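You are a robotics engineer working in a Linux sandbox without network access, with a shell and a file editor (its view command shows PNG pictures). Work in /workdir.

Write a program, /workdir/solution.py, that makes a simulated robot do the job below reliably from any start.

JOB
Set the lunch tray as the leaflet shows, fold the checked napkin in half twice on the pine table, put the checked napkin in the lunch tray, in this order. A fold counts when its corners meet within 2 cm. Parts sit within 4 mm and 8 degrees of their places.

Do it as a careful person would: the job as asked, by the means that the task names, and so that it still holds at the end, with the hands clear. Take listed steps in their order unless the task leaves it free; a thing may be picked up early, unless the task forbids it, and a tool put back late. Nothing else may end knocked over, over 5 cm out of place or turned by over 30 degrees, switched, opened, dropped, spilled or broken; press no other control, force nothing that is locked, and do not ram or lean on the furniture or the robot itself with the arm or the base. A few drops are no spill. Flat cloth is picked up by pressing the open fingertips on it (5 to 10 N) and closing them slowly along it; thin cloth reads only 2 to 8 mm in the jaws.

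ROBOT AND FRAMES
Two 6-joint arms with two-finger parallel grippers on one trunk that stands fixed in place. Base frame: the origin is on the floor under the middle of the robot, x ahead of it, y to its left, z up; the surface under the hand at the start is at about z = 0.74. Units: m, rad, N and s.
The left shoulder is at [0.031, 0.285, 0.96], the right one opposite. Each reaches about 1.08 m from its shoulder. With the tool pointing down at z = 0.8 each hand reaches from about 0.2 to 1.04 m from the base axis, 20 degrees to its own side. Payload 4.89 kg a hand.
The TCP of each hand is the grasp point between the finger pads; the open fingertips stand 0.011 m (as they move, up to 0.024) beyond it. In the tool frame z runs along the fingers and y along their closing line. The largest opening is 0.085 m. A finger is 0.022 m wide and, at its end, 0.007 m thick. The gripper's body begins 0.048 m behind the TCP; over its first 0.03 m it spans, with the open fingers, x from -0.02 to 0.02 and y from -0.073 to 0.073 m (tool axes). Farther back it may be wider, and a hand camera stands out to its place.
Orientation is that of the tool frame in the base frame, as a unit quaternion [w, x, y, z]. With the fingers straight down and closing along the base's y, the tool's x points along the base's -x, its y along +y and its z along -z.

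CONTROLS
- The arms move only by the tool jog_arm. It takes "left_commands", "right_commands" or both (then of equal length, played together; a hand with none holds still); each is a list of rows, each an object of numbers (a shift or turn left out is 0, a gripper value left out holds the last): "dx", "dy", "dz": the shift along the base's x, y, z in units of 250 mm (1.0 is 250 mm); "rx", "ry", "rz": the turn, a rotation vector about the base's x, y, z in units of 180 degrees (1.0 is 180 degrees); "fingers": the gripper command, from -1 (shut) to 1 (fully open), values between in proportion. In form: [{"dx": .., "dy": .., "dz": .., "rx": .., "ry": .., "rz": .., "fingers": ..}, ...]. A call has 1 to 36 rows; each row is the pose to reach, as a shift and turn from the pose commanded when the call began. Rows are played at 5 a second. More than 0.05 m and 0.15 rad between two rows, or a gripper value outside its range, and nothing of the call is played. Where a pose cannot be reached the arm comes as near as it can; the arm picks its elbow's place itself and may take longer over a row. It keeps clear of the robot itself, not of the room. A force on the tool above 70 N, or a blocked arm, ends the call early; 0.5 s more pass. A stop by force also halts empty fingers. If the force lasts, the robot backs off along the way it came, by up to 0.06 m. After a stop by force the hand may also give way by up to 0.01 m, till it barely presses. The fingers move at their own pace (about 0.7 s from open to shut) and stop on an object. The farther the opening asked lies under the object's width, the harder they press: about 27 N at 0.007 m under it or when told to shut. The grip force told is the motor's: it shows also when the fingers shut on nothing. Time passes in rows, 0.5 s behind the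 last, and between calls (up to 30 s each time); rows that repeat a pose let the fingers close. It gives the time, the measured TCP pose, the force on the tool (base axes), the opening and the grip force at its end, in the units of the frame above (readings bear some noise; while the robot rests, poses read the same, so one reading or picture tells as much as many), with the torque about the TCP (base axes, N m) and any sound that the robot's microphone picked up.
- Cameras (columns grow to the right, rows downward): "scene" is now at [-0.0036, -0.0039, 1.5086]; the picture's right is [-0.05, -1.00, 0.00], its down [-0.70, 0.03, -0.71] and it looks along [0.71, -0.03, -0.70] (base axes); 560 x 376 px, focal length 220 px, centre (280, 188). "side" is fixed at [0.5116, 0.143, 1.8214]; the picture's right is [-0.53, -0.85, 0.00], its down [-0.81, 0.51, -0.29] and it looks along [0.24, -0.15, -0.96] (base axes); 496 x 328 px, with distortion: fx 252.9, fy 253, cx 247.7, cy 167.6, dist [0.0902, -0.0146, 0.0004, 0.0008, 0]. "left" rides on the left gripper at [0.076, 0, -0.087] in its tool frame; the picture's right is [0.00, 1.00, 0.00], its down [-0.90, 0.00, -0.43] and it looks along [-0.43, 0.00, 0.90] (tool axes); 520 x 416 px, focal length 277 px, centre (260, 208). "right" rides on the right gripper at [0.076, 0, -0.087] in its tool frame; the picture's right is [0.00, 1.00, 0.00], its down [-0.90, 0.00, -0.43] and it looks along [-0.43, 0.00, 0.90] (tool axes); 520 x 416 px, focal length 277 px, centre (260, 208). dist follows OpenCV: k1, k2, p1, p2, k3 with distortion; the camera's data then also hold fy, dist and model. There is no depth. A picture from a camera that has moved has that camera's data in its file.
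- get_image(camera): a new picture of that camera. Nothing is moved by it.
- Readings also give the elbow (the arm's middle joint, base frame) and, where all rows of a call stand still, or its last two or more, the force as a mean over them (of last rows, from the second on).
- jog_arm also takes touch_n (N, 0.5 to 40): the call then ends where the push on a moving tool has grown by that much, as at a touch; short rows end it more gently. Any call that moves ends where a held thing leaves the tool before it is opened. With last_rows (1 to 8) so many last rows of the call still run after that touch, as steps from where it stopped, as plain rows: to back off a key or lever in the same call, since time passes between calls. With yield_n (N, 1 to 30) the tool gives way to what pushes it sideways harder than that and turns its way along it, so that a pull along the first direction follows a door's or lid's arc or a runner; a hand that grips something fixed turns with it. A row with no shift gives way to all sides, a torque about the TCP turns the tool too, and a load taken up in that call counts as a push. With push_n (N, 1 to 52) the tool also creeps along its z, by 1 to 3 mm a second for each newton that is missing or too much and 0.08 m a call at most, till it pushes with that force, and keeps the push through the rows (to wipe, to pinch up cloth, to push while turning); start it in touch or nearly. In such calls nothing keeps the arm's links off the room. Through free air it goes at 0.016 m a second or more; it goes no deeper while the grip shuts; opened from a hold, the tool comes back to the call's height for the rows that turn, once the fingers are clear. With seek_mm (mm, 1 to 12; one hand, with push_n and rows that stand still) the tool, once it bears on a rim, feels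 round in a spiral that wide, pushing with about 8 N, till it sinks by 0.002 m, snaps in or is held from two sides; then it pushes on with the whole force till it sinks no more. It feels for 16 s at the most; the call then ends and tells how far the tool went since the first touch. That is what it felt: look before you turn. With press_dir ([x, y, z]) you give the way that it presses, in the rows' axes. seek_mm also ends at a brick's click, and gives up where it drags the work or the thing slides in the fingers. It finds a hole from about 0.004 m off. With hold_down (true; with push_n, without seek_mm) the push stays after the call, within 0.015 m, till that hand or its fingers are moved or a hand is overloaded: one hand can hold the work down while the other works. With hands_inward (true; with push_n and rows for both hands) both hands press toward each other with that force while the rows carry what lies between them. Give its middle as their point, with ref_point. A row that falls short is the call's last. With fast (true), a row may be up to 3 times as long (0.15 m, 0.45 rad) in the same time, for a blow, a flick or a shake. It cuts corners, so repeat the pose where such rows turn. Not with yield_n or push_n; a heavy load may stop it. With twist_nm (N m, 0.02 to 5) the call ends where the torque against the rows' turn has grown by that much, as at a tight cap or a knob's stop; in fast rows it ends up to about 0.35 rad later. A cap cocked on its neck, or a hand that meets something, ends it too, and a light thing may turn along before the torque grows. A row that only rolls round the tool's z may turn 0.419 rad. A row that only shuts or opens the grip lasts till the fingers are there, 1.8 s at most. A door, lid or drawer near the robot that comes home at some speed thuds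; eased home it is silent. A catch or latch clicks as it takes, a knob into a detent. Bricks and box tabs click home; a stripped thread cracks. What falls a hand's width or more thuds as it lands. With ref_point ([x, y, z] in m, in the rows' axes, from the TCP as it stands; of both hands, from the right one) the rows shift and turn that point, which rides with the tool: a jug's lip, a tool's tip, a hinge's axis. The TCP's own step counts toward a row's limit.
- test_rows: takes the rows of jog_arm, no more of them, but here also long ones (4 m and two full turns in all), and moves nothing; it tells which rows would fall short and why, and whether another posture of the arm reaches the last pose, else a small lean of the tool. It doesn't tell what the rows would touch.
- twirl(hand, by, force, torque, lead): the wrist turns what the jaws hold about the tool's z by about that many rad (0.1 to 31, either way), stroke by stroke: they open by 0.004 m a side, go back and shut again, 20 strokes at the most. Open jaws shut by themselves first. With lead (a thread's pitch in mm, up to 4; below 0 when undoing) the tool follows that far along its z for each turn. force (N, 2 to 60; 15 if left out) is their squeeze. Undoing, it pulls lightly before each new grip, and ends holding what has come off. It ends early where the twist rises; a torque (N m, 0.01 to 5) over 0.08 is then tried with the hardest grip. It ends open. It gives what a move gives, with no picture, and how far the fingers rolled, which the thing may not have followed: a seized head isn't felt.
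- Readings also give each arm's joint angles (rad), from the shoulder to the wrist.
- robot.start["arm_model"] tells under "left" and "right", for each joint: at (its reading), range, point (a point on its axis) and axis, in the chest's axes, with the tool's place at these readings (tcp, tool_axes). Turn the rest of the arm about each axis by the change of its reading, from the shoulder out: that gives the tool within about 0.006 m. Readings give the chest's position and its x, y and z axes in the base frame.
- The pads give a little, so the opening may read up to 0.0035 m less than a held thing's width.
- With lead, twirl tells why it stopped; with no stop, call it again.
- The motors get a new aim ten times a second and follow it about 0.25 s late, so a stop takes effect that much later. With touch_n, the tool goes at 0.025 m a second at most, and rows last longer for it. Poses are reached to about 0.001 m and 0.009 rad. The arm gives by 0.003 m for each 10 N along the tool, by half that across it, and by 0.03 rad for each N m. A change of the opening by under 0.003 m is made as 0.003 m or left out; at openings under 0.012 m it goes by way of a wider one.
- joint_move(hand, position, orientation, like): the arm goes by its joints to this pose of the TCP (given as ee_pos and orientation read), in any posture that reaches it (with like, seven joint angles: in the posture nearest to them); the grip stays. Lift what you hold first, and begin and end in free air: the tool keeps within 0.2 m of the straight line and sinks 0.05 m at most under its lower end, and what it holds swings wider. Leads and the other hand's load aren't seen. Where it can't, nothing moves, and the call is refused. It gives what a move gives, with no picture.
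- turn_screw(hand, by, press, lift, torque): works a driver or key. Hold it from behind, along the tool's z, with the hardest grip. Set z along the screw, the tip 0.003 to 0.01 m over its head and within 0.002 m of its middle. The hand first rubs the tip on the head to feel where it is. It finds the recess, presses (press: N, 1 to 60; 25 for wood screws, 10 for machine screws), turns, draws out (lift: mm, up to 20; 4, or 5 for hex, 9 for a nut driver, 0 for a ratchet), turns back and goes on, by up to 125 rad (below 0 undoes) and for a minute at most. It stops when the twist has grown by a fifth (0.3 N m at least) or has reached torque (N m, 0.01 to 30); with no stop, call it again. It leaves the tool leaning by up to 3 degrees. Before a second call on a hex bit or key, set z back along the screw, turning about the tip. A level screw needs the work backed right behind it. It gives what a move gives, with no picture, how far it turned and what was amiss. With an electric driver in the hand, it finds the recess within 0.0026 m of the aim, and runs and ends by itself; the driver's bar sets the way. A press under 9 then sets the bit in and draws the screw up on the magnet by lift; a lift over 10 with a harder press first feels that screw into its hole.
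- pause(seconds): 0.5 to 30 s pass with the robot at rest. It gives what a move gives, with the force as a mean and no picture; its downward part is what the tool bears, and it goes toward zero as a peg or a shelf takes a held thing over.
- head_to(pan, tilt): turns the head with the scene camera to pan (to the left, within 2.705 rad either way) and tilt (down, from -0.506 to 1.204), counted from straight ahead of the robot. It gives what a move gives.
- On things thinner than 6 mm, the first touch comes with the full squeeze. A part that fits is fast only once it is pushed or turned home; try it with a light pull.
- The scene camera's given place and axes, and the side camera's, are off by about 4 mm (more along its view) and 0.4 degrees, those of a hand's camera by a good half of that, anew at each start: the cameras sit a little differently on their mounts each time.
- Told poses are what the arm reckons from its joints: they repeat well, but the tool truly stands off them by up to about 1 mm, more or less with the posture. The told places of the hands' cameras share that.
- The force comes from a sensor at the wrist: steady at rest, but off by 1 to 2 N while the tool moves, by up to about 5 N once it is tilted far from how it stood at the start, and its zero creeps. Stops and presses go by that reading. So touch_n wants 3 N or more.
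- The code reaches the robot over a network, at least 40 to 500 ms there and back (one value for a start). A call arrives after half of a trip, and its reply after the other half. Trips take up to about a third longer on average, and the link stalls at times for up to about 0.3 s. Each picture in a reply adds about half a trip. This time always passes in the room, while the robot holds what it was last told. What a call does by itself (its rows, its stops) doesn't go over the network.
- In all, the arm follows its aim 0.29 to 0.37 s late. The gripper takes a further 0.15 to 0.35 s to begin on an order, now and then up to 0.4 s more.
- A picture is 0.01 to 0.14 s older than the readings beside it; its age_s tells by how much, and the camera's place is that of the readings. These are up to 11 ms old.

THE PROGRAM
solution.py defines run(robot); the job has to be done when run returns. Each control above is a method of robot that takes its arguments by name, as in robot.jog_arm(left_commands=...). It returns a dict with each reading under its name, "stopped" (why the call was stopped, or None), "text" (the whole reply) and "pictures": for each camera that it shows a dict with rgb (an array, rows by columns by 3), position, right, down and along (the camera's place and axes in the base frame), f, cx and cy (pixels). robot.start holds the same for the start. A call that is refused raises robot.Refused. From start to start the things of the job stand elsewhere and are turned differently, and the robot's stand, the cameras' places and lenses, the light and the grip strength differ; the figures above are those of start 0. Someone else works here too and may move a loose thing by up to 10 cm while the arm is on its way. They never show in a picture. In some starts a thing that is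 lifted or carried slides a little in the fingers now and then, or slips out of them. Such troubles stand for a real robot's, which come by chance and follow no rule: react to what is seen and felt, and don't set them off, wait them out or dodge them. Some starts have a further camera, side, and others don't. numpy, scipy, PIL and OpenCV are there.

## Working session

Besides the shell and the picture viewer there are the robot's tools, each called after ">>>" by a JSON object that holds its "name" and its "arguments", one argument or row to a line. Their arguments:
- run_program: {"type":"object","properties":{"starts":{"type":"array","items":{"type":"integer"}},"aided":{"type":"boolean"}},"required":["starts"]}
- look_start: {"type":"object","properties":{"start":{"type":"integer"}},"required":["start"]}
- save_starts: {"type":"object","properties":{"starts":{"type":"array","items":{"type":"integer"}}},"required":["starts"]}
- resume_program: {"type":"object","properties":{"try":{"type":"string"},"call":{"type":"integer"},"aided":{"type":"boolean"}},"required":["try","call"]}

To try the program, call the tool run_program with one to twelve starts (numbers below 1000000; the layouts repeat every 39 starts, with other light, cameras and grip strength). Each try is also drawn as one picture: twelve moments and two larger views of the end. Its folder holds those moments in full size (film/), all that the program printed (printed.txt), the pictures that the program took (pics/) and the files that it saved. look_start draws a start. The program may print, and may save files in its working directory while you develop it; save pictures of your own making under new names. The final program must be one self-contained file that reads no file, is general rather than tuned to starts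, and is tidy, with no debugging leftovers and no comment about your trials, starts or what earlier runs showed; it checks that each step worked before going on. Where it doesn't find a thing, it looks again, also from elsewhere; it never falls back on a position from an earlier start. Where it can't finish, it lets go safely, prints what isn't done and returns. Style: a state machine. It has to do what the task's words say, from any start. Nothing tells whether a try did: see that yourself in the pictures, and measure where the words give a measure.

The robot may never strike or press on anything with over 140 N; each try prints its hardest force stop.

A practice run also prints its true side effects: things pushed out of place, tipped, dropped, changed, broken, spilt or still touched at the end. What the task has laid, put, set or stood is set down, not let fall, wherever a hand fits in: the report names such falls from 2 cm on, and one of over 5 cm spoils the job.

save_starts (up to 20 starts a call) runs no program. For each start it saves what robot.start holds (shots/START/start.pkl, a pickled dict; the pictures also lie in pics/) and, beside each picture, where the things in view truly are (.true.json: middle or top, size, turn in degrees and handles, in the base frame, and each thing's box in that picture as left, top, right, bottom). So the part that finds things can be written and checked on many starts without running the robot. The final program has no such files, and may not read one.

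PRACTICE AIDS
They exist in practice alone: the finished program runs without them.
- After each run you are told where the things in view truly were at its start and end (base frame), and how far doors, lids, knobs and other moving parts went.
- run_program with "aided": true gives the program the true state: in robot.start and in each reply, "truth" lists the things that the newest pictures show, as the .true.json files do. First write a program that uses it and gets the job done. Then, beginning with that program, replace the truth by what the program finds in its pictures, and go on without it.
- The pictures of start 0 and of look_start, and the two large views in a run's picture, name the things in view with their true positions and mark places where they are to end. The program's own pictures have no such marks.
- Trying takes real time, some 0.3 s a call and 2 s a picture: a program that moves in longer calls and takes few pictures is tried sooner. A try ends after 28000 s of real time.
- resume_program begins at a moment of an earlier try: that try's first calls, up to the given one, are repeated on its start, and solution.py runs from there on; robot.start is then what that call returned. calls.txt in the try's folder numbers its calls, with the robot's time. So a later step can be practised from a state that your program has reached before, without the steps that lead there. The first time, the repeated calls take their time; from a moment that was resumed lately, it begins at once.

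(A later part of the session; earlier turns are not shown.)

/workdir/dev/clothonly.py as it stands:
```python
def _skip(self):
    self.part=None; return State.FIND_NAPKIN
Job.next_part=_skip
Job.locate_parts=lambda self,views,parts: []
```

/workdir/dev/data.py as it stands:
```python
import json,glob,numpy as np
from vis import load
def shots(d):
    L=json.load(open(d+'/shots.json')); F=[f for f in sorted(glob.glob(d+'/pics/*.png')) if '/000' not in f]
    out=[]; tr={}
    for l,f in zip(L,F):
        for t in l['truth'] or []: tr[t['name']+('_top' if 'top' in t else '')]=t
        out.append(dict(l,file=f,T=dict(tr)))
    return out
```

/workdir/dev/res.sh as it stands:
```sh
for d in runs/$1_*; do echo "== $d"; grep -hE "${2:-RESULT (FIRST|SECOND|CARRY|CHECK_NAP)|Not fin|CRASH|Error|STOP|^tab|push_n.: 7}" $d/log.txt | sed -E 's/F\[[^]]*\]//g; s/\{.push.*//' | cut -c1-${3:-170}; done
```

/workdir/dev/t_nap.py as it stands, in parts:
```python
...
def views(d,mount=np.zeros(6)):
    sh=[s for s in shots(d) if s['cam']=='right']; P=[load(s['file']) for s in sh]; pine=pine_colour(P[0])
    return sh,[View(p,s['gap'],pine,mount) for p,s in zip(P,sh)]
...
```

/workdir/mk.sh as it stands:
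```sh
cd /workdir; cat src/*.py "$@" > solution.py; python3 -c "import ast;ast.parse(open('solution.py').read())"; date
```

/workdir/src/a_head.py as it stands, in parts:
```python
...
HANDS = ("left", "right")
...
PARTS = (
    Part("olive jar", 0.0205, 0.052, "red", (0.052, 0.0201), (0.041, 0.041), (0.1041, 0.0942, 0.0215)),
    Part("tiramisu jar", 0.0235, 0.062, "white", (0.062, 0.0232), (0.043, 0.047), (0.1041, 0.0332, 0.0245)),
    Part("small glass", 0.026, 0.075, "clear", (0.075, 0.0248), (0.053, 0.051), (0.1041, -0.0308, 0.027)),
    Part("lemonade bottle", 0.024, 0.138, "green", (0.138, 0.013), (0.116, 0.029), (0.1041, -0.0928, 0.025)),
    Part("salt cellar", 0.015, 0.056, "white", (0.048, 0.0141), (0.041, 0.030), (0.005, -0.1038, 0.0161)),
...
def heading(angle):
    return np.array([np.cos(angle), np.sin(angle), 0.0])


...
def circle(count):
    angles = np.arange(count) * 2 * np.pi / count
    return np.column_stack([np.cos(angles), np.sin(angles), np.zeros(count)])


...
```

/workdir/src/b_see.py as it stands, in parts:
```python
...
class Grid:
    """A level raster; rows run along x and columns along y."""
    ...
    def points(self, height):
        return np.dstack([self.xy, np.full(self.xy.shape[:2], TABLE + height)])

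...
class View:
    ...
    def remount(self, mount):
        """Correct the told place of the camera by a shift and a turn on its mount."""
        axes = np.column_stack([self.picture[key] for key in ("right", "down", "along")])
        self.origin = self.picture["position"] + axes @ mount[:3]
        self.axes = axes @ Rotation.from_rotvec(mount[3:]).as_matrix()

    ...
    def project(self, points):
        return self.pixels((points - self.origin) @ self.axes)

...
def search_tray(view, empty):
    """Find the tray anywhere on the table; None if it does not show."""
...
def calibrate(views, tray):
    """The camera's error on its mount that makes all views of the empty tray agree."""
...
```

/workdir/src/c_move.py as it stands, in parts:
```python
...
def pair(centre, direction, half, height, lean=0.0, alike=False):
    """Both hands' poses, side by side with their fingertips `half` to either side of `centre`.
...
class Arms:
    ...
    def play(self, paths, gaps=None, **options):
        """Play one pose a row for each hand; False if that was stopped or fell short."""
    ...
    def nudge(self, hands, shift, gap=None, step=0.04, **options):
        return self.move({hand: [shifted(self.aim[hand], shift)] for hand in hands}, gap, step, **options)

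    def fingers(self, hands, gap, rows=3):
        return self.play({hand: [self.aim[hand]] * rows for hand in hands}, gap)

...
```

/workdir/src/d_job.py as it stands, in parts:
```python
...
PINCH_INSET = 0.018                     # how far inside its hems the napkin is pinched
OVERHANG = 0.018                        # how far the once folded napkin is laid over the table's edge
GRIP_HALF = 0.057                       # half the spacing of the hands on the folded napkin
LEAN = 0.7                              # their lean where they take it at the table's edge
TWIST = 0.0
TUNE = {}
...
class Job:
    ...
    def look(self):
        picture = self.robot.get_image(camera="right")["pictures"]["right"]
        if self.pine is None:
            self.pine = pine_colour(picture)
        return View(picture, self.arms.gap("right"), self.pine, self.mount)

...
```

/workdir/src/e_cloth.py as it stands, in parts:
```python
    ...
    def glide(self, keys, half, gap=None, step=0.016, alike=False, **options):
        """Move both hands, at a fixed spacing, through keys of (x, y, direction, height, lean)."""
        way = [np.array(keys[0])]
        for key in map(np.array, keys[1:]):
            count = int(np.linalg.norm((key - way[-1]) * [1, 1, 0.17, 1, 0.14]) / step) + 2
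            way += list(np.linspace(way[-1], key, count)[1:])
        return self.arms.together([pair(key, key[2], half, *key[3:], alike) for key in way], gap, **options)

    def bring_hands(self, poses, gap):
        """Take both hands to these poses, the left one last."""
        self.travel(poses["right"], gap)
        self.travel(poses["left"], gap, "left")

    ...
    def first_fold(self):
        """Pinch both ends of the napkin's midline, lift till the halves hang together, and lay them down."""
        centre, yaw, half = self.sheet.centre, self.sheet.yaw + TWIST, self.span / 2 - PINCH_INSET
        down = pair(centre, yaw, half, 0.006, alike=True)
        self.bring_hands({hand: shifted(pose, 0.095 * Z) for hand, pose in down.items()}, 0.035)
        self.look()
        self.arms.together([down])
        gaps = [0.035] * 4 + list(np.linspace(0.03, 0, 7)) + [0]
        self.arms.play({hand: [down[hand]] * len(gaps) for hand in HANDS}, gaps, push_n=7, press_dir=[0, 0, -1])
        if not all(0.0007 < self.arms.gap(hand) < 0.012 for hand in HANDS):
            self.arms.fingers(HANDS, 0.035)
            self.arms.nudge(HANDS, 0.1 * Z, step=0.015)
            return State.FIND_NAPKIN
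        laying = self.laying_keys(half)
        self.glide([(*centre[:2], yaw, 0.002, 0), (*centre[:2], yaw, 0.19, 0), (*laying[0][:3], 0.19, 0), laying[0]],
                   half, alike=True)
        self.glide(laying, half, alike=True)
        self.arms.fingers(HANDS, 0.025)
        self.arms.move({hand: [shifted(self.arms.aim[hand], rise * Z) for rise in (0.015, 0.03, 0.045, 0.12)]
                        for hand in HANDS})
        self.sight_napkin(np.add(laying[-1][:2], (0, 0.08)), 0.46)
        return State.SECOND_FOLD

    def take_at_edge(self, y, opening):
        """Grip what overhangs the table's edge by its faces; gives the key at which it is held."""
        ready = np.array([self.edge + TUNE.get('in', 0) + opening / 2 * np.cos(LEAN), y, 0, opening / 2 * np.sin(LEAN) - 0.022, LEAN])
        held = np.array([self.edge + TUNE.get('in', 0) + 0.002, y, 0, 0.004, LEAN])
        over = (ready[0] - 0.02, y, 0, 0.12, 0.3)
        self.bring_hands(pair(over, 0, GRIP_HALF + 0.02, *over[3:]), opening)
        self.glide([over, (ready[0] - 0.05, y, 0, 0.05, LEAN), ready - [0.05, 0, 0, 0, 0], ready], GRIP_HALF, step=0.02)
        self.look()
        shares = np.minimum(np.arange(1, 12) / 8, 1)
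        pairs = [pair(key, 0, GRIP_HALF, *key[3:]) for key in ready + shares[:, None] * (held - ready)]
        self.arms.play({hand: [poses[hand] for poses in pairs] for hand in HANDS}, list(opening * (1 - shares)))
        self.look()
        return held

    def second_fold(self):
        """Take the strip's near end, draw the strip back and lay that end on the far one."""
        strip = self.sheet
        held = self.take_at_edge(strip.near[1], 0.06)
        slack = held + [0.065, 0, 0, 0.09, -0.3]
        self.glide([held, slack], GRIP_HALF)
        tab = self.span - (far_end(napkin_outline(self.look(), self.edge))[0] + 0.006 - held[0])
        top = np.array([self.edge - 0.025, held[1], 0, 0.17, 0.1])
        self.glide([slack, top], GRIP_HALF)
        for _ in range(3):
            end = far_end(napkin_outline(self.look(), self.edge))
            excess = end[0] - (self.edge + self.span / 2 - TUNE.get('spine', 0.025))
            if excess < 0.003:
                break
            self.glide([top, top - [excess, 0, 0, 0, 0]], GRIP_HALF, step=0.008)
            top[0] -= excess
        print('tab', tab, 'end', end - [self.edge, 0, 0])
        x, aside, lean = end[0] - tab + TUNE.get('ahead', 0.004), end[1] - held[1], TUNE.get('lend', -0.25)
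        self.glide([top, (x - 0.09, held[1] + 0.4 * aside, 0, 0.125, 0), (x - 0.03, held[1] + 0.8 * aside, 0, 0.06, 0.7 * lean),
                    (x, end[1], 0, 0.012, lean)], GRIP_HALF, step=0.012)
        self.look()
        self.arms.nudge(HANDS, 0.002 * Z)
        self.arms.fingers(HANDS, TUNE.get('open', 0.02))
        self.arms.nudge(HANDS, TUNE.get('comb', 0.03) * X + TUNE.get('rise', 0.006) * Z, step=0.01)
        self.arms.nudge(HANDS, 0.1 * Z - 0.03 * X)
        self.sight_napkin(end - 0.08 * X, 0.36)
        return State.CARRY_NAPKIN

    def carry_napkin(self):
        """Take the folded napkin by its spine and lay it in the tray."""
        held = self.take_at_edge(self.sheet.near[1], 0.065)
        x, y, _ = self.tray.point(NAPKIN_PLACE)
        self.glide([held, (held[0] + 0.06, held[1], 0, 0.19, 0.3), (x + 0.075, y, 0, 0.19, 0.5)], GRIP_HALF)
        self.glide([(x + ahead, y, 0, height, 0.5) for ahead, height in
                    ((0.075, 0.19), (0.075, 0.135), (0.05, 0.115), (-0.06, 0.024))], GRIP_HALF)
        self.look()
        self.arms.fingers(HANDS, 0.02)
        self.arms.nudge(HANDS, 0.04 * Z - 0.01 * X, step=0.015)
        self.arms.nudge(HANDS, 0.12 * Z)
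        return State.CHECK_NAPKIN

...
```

View /workdir/tmp/a.png

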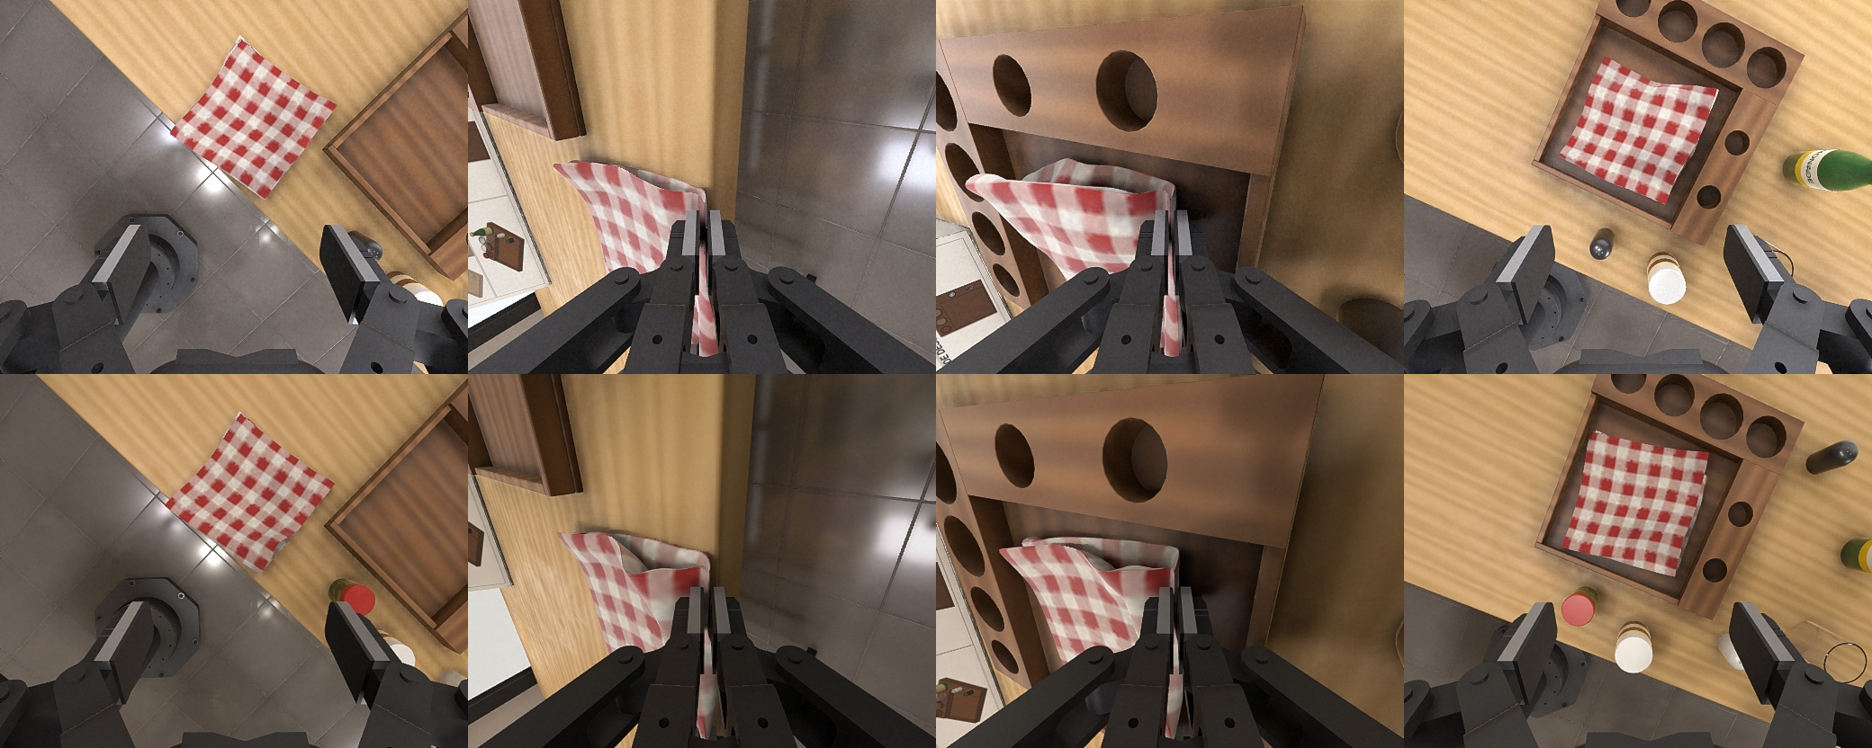

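```bash
cd /workdir && sed -n '/STATE SECOND/,/RESULT SECOND/p' runs/025_start9/log.txt | sed -E 's/F\[[^]]*\]//g' | cut -c1-120 | sed -n '4,26p'; for s in 35 30 16 19 26; do sed -n '/STATE SECOND/,/RESULT SECOND/p' runs/025_start$s/log.txt | sed -E 's/F\[[^]]*\]//g' | grep -A1 ' l11 ' | cut -c1-120; done; cat > dev/top.py <<'E'
exec(open('dev/t_nap.py').read().split("if __name__")[0])
# usage: top.py run_dir tagword idx...  -> rectified views
rows=[]
for d in sys.argv[3:]:
    sh,V=views(d); T=search_tray(V[0],PARTS); m,T=calibrate(V[:5],T); tb=sh[3]['T']['pine table_top']['top']; E=tb[0]-0.36
    L=[(s,v) for s,v in zip(sh,V) if any(w in s['tag'] for w in sys.argv[1].split(','))]
    ims=[]
    for k in map(int,sys.argv[2].split(',')):
        s,v=L[k]; v.remount(m); yc=np.array(s['T']['checked napkin']['centre'])[1]
        g=Grid((E-0.06,yc-0.13),(E+0.34,yc+0.13),0.001); w=v.project(g.points(0.002)).astype(np.float32)
        im=cv2.remap(v.picture['rgb'],w,None,cv2.INTER_CUBIC); im[60,::3]=(0,255,255)
        for c in s['T']['checked napkin']['own_corners']: cv2.circle(im,(int((c[1]-yc+0.13)*1000),int((c[0]-E+0.06)*1000)),2,(0,0,255),-1)
        ims.append(im[:400,:260][::-1,::-1])
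    rows.append(np.hstack(ims))
Image.fromarray(np.vstack(rows)).save('tmp/a.png')
E
python3 dev/top.py FIRST,SECOND 1,4,5,-3,-1 runs/025_start9 runs/025_start30
```

```text
  #30 t92 l13 [0.5885, 0.1484, 0.7526]  g0.0601 r13 [0.5883, 0.0333, 0.7518]  g0.0603  
  #31 picture right
  #32 t96 l11 [0.568, 0.1484, 0.7597]  g0.0032 r11 [0.5686, 0.034, 0.7602]  g0.0036  
      nap (295 172 3) (-16 169 23) (-18 166 23) (292 161 1) spread 314
  #33 picture right
  #34 t100 l9 [0.6392, 0.1484, 0.8527]  g0.0024 r9 [0.6389, 0.0336, 0.8519]  g0.0020  
      nap (295 172 2) (56 169 116) (55 165 117) (292 161 1) spread 266
  #35 picture right
    far_end [0.869  0.0915 0.74  ]
  #36 t103 l9 [0.554, 0.1481, 0.9309]  g0.0024 r9 [0.5541, 0.0334, 0.9296]  g0.0020  
      nap (162 173 3) (-28 169 194) (-29 165 196) (159 161 1) spread 272
  #37 picture right
    far_end [0.736 0.091 0.74 ]
  #38 t106 l4 [0.5365, 0.1482, 0.9309]  g0.0024 r4 [0.5358, 0.0333, 0.9296]  g0.0020  
      nap (144 173 3) (-46 169 194) (-47 166 196) (142 162 1) spread 272
  #39 picture right
    far_end [0.719  0.0915 0.74  ]
tab 0.031217299474237237 end [0.137  0.0915 0.74  ]
  #40 t112 l21 [0.6973, 0.1489, 0.7722]  g0.0028 r21 [0.6966, 0.0345, 0.7711]  g0.0020  
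      nap (145 174 2) (117 169 35) (116 166 37) (142 162 1) spread 46
  #41 picture right
  #42 t114 l2 [0.6973, 0.149, 0.7742]  g0.0024 r2 [0.6964, 0.0344, 0.7731]  g0.0020  
      nap (147 173 2) (116 169 37) (116 166 39) (144 161 1) spread 49
  #31 t92 l11 [0.5708, 0.1395, 0.758]  g0.0092 r11 [0.5693, 0.024, 0.7577]  g0.0048  
      nap (290 164 2) (-14 159 26) (-12 147 12) (281 155 1) spread 305
  #33 t92 l11 [0.5189, 0.1014, 0.76]  g0.0040 r11 [0.5192, -0.0135, 0.7608]  g0.0029  
      nap (294 122 2) (-16 121 25) (-18 120 24) (288 111 1) spread 313
  #45 t126 l11 [0.6184, 0.2378, 0.7591]  g0.0044 r11 [0.6178, 0.1243, 0.7638]  g0.0028  
      nap (295 261 2) (-16 259 23) (-19 255 24) (290 247 1) spread 315
  #42 t127 l11 [0.5681, 0.1519, 0.7602]  g0.0041 r11 [0.5683, 0.0372, 0.7611]  g0.0037  
      nap (288 171 2) (-21 168 30) (-6 162 10) (279 164 1) spread 310
  #32 t100 l11 [0.5673, 0.1402, 0.7601]  g0.0099 r11 [0.5679, 0.0263, 0.7623]  g0.0064  
      nap (291 170 2) (-18 157 28) (-2 145 0) (281 162 1) spread 310
```

View /workdir/tmp/a.png

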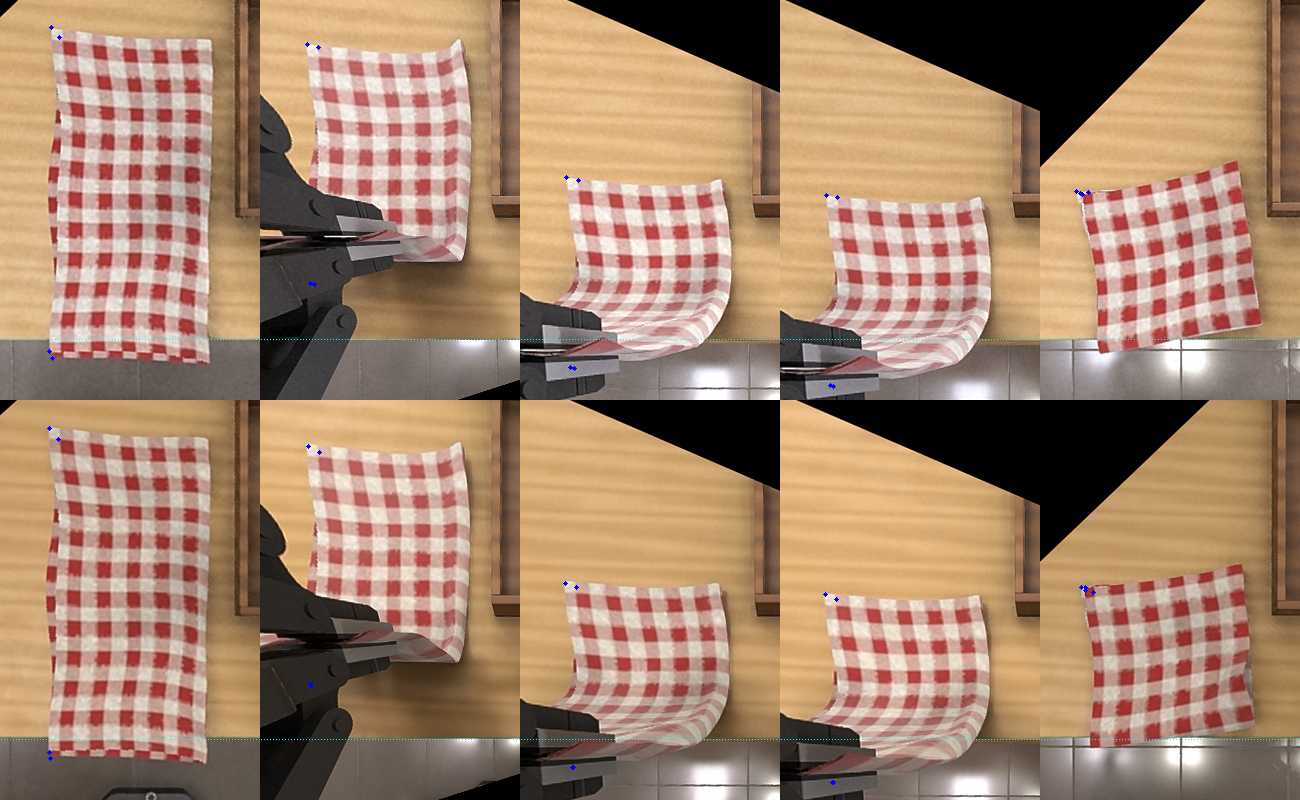

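```bash
cd /workdir && python3 - <<'E'
s=open('src/e_cloth.py').read()
i=s.index("    def take_at_edge"); j=s.index("    def second_fold")
s=s[:i]+'''    def take_at_edge(self, y, opening, sweep):
        """Grip what overhangs the table's edge by its faces; gives the key at which it is held.

        The lower fingers lift the overhang.  With `sweep` the upper ones draw more cloth into the jaws.
        """
        held = np.array([self.edge + 0.002, y, 0, 0.004, LEAN])
        lifted = held + opening / 2 * np.array([np.cos(LEAN), 0, 0, np.sin(LEAN), 0])
        ready = lifted - [0.002, 0, 0, 0.026, 0]
        over = (ready[0] - 0.02, y, 0, 0.12, 0.3)
        self.bring_hands(pair(over, 0, GRIP_HALF + 0.02, *over[3:]), opening)
        self.glide([over, (ready[0] - 0.05, y, 0, 0.05, LEAN), ready - [0.05, 0, 0, 0, 0], ready], GRIP_HALF, step=0.02)
        start = ready
        if not sweep:
            start = lifted
            self.glide([ready, start], GRIP_HALF, step=0.005)
        self.look()
        shares = np.minimum(np.arange(1, 12) / 8, 1)
        pairs = [pair(key, 0, GRIP_HALF, *key[3:]) for key in start + shares[:, None] * (held - start)]
        self.arms.play({hand: [poses[hand] for poses in pairs] for hand in HANDS}, list(opening * (1 - shares)))
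        self.look()
        return held

'''+s[j:]
s=s.replace("strip.near[1], 0.06)","strip.near[1], 0.06, True)").replace("self.sheet.near[1], 0.065)","self.sheet.near[1] + 0.003, 0.06, False)")
s=s.replace('''        self.arms.nudge(HANDS, 0.002 * Z)
        self.arms.fingers(HANDS, TUNE.get('open', 0.02))
        self.arms.nudge(HANDS, TUNE.get('comb', 0.03) * X + TUNE.get('rise', 0.006) * Z, step=0.01)
''','''        self.arms.fingers(HANDS, TUNE.get('open', 0.02))
        self.arms.nudge(HANDS, TUNE.get('comb', 0.025) * X + TUNE.get('rise', 0.03) * Z, step=0.008)
''').replace("(x, end[1], 0, 0.012, lean)","(x, end[1], 0, 0.014, lean)").replace("'spine', 0.025","'spine', 0.028")
s=s.replace("centre, yaw, half = self.sheet.centre, self.sheet.yaw + TWIST,","centre, yaw, half = self.sheet.centre - 0.004 * heading(self.sheet.yaw), self.sheet.yaw + TWIST,")
open('src/e_cloth.py','w').write(s)
E
sed -i 's/^OVERHANG = 0.018/OVERHANG = 0.014/' src/d_job.py; sh mk.sh dev/wrap.py dev/clothonly.py
```

```text
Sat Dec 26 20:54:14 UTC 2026
```

>>> {"name": "run_program", "arguments": {
  "starts": [35,26,9,19,30,16],
  "aided": true
}}

```text
start 35: the program ran to its end; ended at 176 s after 66 calls; force stops 0; side effects: none; picture: runs/026_start35/film.png
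truly, at the start (base frame, m): olive jar middle [0.655, -0.33, 0.766], turned -163.0 degrees; tiramisu jar middle [0.624, -0.239, 0.771], turned -17.0 degrees; small glass middle [0.65, -0.418, 0.777], turned 71.0 degrees; lemonade bottle middle [0.936, -0.411, 0.809], turned 0.0 degrees; salt cellar middle [0.746, -0.423, 0.768], turned -155.0 degrees; pepper pot middle [0.816, -0.396, 0.768], turned -75.0 degrees; checked napkin middle [0.826, 0.21, 0.74], its own corners [[0.718, 0.421, 0.741], [0.621, 0.112, 0.741], [0.927, 0.009, 0.741], [1.024, 0.317, 0.741]], 100% lying open; pine table top [0.942, 0.03, 0.74], turned -90.0 degrees; lunch tray top [0.813, -0.173, 0.746], turned -90.0 degrees
truly, at the end (base frame, m): olive jar middle [0.655, -0.33, 0.766], turned -163.0 degrees; tiramisu jar middle [0.624, -0.239, 0.771], turned -17.0 degrees; small glass middle [0.65, -0.418, 0.777], turned 71.0 degrees; lemonade bottle middle [0.936, -0.411, 0.809], turned 0.0 degrees; salt cellar middle [0.746, -0.423, 0.768], turned -155.0 degrees; pepper pot middle [0.816, -0.396, 0.768], turned -75.0 degrees; checked napkin middle [0.805, -0.181, 0.749], its own corners [[0.891, -0.101, 0.748], [0.89, -0.111, 0.749], [0.873, -0.117, 0.763], [0.881, -0.112, 0.747]], 27% lying open; pine table top [0.942, 0.03, 0.74], turned -90.0 degrees; lunch tray top [0.813, -0.173, 0.746], turned -90.0 degrees; lunch tray middle [0.844, -0.195, 0.754], turned -90.0 degrees

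start 26: the program ran to its end; ended at 200 s after 65 calls; force stops 0; side effects: none; picture: runs/026_start26/film.png
truly, at the start (base frame, m): olive jar middle [0.638, -0.202, 0.766], turned 24.0 degrees; tiramisu jar middle [0.688, -0.379, 0.771], turned 71.0 degrees; small glass middle [0.737, -0.522, 0.777], turned 144.0 degrees; lemonade bottle middle [0.991, -0.396, 0.809], turned 11.0 degrees; salt cellar middle [0.668, -0.488, 0.768], turned -6.0 degrees; pepper pot middle [0.865, -0.37, 0.768], turned 49.0 degrees; checked napkin middle [0.815, 0.164, 0.74], its own corners [[0.669, 0.35, 0.741], [0.633, 0.029, 0.741], [0.953, -0.014, 0.741], [0.989, 0.307, 0.741]], 100% lying open; pine table top [0.942, 0.03, 0.74], turned -90.0 degrees; lunch tray top [0.813, -0.173, 0.746], turned -90.0 degrees; lunch tray middle [0.844, -0.195, 0.754], turned -90.0 degrees
truly, at the end (base frame, m): olive jar middle [0.638, -0.202, 0.766], turned 24.0 degrees; tiramisu jar middle [0.688, -0.379, 0.771], turned 71.0 degrees; small glass middle [0.737, -0.522, 0.777], turned 144.0 degrees; lemonade bottle middle [0.991, -0.396, 0.809], turned 11.0 degrees; salt cellar middle [0.668, -0.488, 0.768], turned -6.0 degrees; pepper pot middle [0.865, -0.37, 0.768], turned 49.0 degrees; checked napkin middle [0.803, -0.176, 0.749], its own corners [[0.879, -0.092, 0.748], [0.885, -0.112, 0.748], [0.871, -0.085, 0.747], [0.878, -0.1, 0.747]], 28% lying open; pine table top [0.942, 0.03, 0.74], turned -90.0 degrees; lunch tray top [0.813, -0.173, 0.746], turned -90.0 degrees; lunch tray middle [0.844, -0.195, 0.754], turned -90.0 degrees

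start 9: the program ran to its end; ended at 197 s after 66 calls; force stops 0; side effects: none; picture: runs/026_start9/film.png
truly, at the start (base frame, m): olive jar middle [0.665, -0.434, 0.766], turned 159.0 degrees; tiramisu jar middle [0.646, -0.243, 0.771], turned -2.0 degrees; small glass middle [0.723, -0.342, 0.777], turned 23.0 degrees; lemonade bottle middle [0.862, -0.354, 0.809], turned -94.0 degrees; salt cellar middle [0.936, -0.471, 0.768], turned -146.0 degrees; pepper pot middle [0.649, -0.147, 0.768], turned -162.0 degrees; checked napkin middle [0.773, 0.223, 0.74], its own corners [[0.61, 0.392, 0.741], [0.605, 0.07, 0.741], [0.928, 0.059, 0.741], [0.932, 0.382, 0.741]], 100% lying open; pine table top [0.942, 0.08, 0.74], turned -90.0 degrees; lunch tray top [0.813, -0.123, 0.746], turned -90.0 degrees; lunch tray middle [0.844, -0.145, 0.754], turned -90.0 degrees
truly, at the end (base frame, m): olive jar middle [0.665, -0.434, 0.766], turned 159.0 degrees; tiramisu jar middle [0.646, -0.243, 0.771], turned -2.0 degrees; small glass middle [0.723, -0.342, 0.777], turned 23.0 degrees; lemonade bottle middle [0.862, -0.354, 0.809], turned -94.0 degrees; salt cellar middle [0.936, -0.471, 0.768], turned -146.0 degrees; pepper pot middle [0.649, -0.147, 0.768], turned -162.0 degrees; checked napkin middle [0.809, -0.138, 0.753], its own corners [[0.878, -0.088, 0.746], [0.889, -0.101, 0.746], [0.878, -0.049, 0.748], [0.876, -0.063, 0.751]], 29% lying open; pine table top [0.942, 0.08, 0.74], turned -90.0 degrees; lunch tray top [0.813, -0.123, 0.746], turned -90.0 degrees; lunch tray middle [0.844, -0.145, 0.754], turned -90.0 degrees

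start 19: the program ran to its end; ended at 207 s after 76 calls; force stops 0; side effects: none; picture: runs/026_start19/film.png
truly, at the start (base frame, m): olive jar middle [0.649, -0.255, 0.766], turned 39.0 degrees; tiramisu jar middle [0.643, -0.132, 0.771], turned -28.0 degrees; small glass middle [0.771, -0.328, 0.777], turned 178.0 degrees; lemonade bottle middle [0.874, -0.414, 0.809], turned -91.0 degrees; salt cellar middle [0.753, -0.405, 0.768], turned -141.0 degrees; pepper pot middle [0.666, -0.332, 0.768], turned -118.0 degrees; checked napkin middle [0.844, 0.235, 0.74], its own corners [[0.653, 0.374, 0.741], [0.705, 0.055, 0.741], [1.025, 0.102, 0.741], [0.972, 0.42, 0.741]], 100% lying open; pine table top [0.942, 0.08, 0.74], turned -90.0 degrees; lunch tray top [0.813, -0.123, 0.746], turned -90.0 degrees
truly, at the end (base frame, m): olive jar middle [0.649, -0.255, 0.766], turned 39.0 degrees; tiramisu jar middle [0.643, -0.132, 0.771], turned -28.0 degrees; small glass middle [0.771, -0.328, 0.777], turned 178.0 degrees; lemonade bottle middle [0.874, -0.414, 0.809], turned -91.0 degrees; salt cellar middle [0.753, -0.405, 0.768], turned -141.0 degrees; pepper pot middle [0.666, -0.332, 0.768], turned -118.0 degrees; checked napkin middle [0.797, -0.128, 0.749], its own corners [[0.881, -0.043, 0.747], [0.877, -0.053, 0.748], [0.859, -0.062, 0.763], [0.867, -0.053, 0.747]], 27% lying open; pine table top [0.942, 0.08, 0.74], turned -90.0 degrees; lunch tray top [0.813, -0.123, 0.746], turned -90.0 degrees; lunch tray middle [0.844, -0.145, 0.754], turned -90.0 degrees

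start 30: the program ran to its end; ended at 173 s after 65 calls; force stops 0; side effects: none; picture: runs/026_start30/film.png
truly, at the start (base frame, m): olive jar middle [0.607, -0.153, 0.766], turned -106.0 degrees; tiramisu jar middle [0.584, -0.238, 0.771], turned 163.0 degrees; small glass middle [0.678, -0.473, 0.777], turned -105.0 degrees; lemonade bottle middle [0.818, -0.486, 0.809], turned 110.0 degrees; salt cellar middle [0.626, -0.371, 0.768], turned 4.0 degrees; pepper pot middle [0.908, -0.375, 0.768], turned 63.0 degrees; checked napkin middle [0.769, 0.175, 0.74], its own corners [[0.546, 0.252, 0.741], [0.688, -0.038, 0.741], [0.981, 0.099, 0.741], [0.838, 0.389, 0.741]], 100% lying open; pine table top [0.892, 0.03, 0.74], turned -90.0 degrees; lunch tray top [0.763, -0.173, 0.746], turned -90.0 degrees; lunch tray middle [0.794, -0.195, 0.754], turned -90.0 degrees
truly, at the end (base frame, m): olive jar middle [0.607, -0.153, 0.766], turned -106.0 degrees; tiramisu jar middle [0.584, -0.238, 0.771], turned 163.0 degrees; small glass middle [0.678, -0.473, 0.777], turned -105.0 degrees; lemonade bottle middle [0.818, -0.486, 0.809], turned 110.0 degrees; salt cellar middle [0.626, -0.371, 0.768], turned 4.0 degrees; pepper pot middle [0.908, -0.375, 0.768], turned 63.0 degrees; checked napkin middle [0.763, -0.18, 0.752], its own corners [[0.832, -0.091, 0.747], [0.835, -0.099, 0.748], [0.838, -0.104, 0.749], [0.828, -0.108, 0.747]], 26% lying open; pine table top [0.892, 0.03, 0.74], turned -90.0 degrees; lunch tray top [0.763, -0.173, 0.746], turned -90.0 degrees; lunch tray middle [0.794, -0.195, 0.754], turned -90.0 degrees

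start 16: the program ran to its end; ended at 207 s after 81 calls; force stops 0; side effects: none; picture: runs/026_start16/film.png
truly, at the start (base frame, m): olive jar middle [0.69, -0.35, 0.766], turned 99.0 degrees; tiramisu jar middle [0.698, -0.135, 0.771], turned -131.0 degrees; small glass middle [0.937, -0.471, 0.777], turned -117.0 degrees; lemonade bottle middle [0.952, -0.383, 0.809], turned -106.0 degrees; salt cellar middle [0.674, -0.265, 0.768], turned -32.0 degrees; pepper pot middle [0.771, -0.473, 0.768], turned -137.0 degrees; checked napkin middle [0.867, 0.175, 0.74], its own corners [[0.702, 0.342, 0.741], [0.701, 0.02, 0.741], [1.024, 0.013, 0.741], [1.024, 0.336, 0.741]], 100% lying open; pine table top [0.992, 0.03, 0.74], turned -90.0 degrees; lunch tray top [0.863, -0.173, 0.746], turned -90.0 degrees; lunch tray middle [0.894, -0.195, 0.754], turned -90.0 degrees
truly, at the end (base frame, m): olive jar middle [0.69, -0.35, 0.766], turned 99.0 degrees; tiramisu jar middle [0.697, -0.135, 0.771], turned -130.0 degrees; small glass middle [0.937, -0.471, 0.777], turned -117.0 degrees; lemonade bottle middle [0.952, -0.383, 0.809], turned -106.0 degrees; salt cellar middle [0.674, -0.265, 0.768], turned -32.0 degrees; pepper pot middle [0.771, -0.473, 0.768], turned -137.0 degrees; checked napkin middle [0.853, -0.173, 0.749], its own corners [[0.926, -0.086, 0.747], [0.936, -0.107, 0.748], [0.918, -0.079, 0.749], [0.931, -0.102, 0.747]], 28% lying open; pine table top [0.992, 0.03, 0.74], turned -90.0 degrees; lunch tray top [0.863, -0.173, 0.746], turned -90.0 degrees; lunch tray middle [0.894, -0.195, 0.754], turned -90.0 degrees
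```

```bash
cd /workdir && sh dev/res.sh 026 'RESULT (FIRST|SECOND|CARRY)|Not fin|CRASH|Error|STOP|^tab|push_n.: 7| l11 '
```

```text
== runs/026_start16
  #1 t3 l11 [0.45, 0.52, 1.0805]  g0.0852  
  #31 t74 l12 [0.8099, 0.2695, 0.7655]  g0.0020 r12 [0.8093, -0.0156, 0.7651]  g0.0020 
RESULT FIRST_FOLD (310 261 1) (-14 246 2) (-6 270 1) (316 241 2) spread 330
  #45 t123 l11 [0.6184, 0.242, 0.7615]  g0.0024 r11 [0.6184, 0.1272, 0.7593]  g0.0032  
tab 0.03095429330449767 end [0.136  0.1855 0.74  ]
RESULT SECOND_FOLD (130 270 1) (147 248 1) (132 271 3) (140 254 2) spread 28
  #69 t175 l11 [0.6191, 0.2352, 0.7649]  g0.0032 r11 [0.6189, 0.121, 0.7639]  g0.0032  
RESULT CARRY_NAPKIN (294 -86 7) (304 -107 8) (286 -79 9) (299 -102 7) spread 33
== runs/026_start19
  #30 t78 l12 [0.7606, 0.3218, 0.7648]  g0.0019 r12 [0.7628, 0.036, 0.766]  g0.0015 
RESULT FIRST_FOLD (310 173 1) (-13 152 2) (-24 148 -12) (296 168 1) spread 335
  #42 t123 l11 [0.5681, 0.1432, 0.7604]  g0.0022 r11 [0.5684, 0.0288, 0.7607]  g0.0041  
tab 0.04363034233410262 end [0.131 0.085 0.74 ]
RESULT SECOND_FOLD (138 165 1) (134 158 2) (122 144 17) (125 161 1) spread 31
  #65 t175 l11 [0.5682, 0.1446, 0.7622]  g0.0037 r11 [0.5689, 0.0301, 0.7621]  g0.0030  
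RESULT CARRY_NAPKIN (299 -43 7) (295 -53 8) (277 -62 23) (285 -53 7) spread 33
== runs/026_start26
  #20 t54 l12 [0.8245, 0.3141, 0.765]  g0.0024 r12 [0.7859, 0.0298, 0.7653]  g0.0024 
RESULT FIRST_FOLD (306 161 2) (-17 147 0) (-10 172 0) (311 149 1) spread 328
  #32 t103 l11 [0.5682, 0.1461, 0.7599]  g0.0035 r11 [0.5686, 0.0317, 0.7608]  g0.0032  
tab 0.030512219781297256 end [0.1345 0.084  0.74  ]
RESULT SECOND_FOLD (132 167 2) (147 142 1) (135 165 3) (140 156 1) spread 29
  #53 t163 l11 [0.5684, 0.1401, 0.7619]  g0.0035 r11 [0.5692, 0.0266, 0.7618]  g0.0035  
RESULT CARRY_NAPKIN (297 -92 8) (303 -112 8) (289 -85 7) (296 -100 7) spread 30
== runs/026_start30
  #20 t43 l12 [0.6989, 0.3044, 0.7654]  g0.0020 r12 [0.8193, 0.0456, 0.7656]  g0.0015 
RESULT FIRST_FOLD (311 121 1) (-10 95 2) (-18 109 -4) (305 111 1) spread 329
  #33 t90 l11 [0.5192, 0.0943, 0.7624]  g0.0020 r11 [0.5192, -0.0204, 0.7613]  g0.0024  
tab 0.03440861858880023 end [0.136 0.032 0.74 ]
RESULT SECOND_FOLD (144 113 2) (144 97 2) (145 104 3) (139 105 1) spread 16
  #54 t141 l11 [0.5195, 0.0948, 0.7621]  g0.0033 r11 [0.5197, -0.0189, 0.7618]  g0.0029  
RESULT CARRY_NAPKIN (300 -91 7) (303 -99 8) (306 -104 9) (296 -108 7) spread 17
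== runs/026_start35
  #1 t3 l11 [0.4498, 0.5194, 1.0805]  g0.0851  
  #19 t46 l12 [0.8671, 0.3527, 0.7654]  g0.0020 r12 [0.7749, 0.0826, 0.7659]  g0.0017 
RESULT FIRST_FOLD (309 164 2) (-14 146 1) (-24 138 -8) (297 159 1) spread 334
  #31 t92 l11 [0.5702, 0.1328, 0.7614]  g0.0020 r11 [0.5712, 0.0187, 0.7628]  g0.0025  
tab 0.04419617502462547 end [0.136  0.0745 0.74  ]
RESULT SECOND_FOLD (149 155 2) (148 151 3) (134 139 17) (138 150 1) spread 27
  #54 t143 l11 [0.5729, 0.1393, 0.7632]  g0.0039 r11 [0.572, 0.0245, 0.7632]  g0.0028  
RESULT CARRY_NAPKIN (309 -101 8) (308 -111 9) (291 -117 23) (299 -112 7) spread 28
== runs/026_start9
  #1 t3 l11 [0.45, 0.5195, 1.0801]  g0.0853  
  #20 t53 l12 [0.7678, 0.3688, 0.7654]  g0.0036 r12 [0.7584, 0.0839, 0.7653]  g0.0020 
RESULT FIRST_FOLD (308 170 3) (-16 155 1) (-19 159 -4) (303 162 1) spread 327
  #32 t102 l11 [0.5693, 0.1413, 0.7625]  g0.0024 r11 [0.5686, 0.0266, 0.7602]  g0.0024  
tab 0.034851765819037095 end [0.131  0.0875 0.74  ]
RESULT SECOND_FOLD (137 171 2) (137 165 3) (135 165 4) (136 160 1) spread 11
  #55 t162 l11 [0.5684, 0.1459, 0.7594]  g0.0097 r11 [0.5687, 0.0314, 0.7622]  g0.0041  
RESULT CARRY_NAPKIN (296 -88 6) (307 -101 6) (296 -49 8) (294 -63 11) spread 53
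```

```bash
cd /workdir && cat > dev/flat.py <<'E'
exec(open('dev/t_nap.py').read().split("if __name__")[0])
ims=[]
for d in sys.argv[1:]:
    sh,V=views(d); T=search_tray(V[0],PARTS); m,T=calibrate(V[:5],T)
    s,v=[(s,v) for s,v in zip(sh,V) if 'FIND_NAPKIN' in s['tag']][0]; v.remount(m)
    C=np.array(s['T']['checked napkin']['own_corners']); c=C.mean(0); ex=C[2]+C[3]-C[0]-C[1]; ex/=np.linalg.norm(ex); ey=np.cross(Z,ex)
    u=np.arange(-0.18,0.18,0.0005); P=c+u[::-1,None,None]*ex+u[None,::-1,None]*ey+0.001*Z
    im=cv2.remap(v.picture['rgb'],v.project(P).astype(np.float32),None,cv2.INTER_CUBIC); im[360,::2]=(0,255,255)
    for w in (-0.143,0.143): cv2.rectangle(im,(int(360+2000*(w-0.011)),360-35),(int(360+2000*(w+0.011)),360+35),(0,0,255),1)
    ims.append(im)
Image.fromarray(np.hstack(ims)).save('tmp/b.png')
E
python3 dev/flat.py runs/026_start9 runs/026_start30; python3 dev/top.py SECOND -1 runs/026_start9 runs/026_start30 runs/026_start16; python3 - <<'E'
from PIL import Image
import numpy as np
a=np.array(Image.open('/workdir/tmp/a.png')); a=np.hstack([a[k*400+150:k*400+400] for k in range(3)])
a=Image.fromarray(a).resize((1440,461)); b=Image.open('/workdir/tmp/b.png')
W=Image.new('RGB',(1440,720+461)); W.paste(b,(0,0)); W.paste(a,(0,720)); W.save('/workdir/tmp/a.png')
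E
```

```text
(no output)
```

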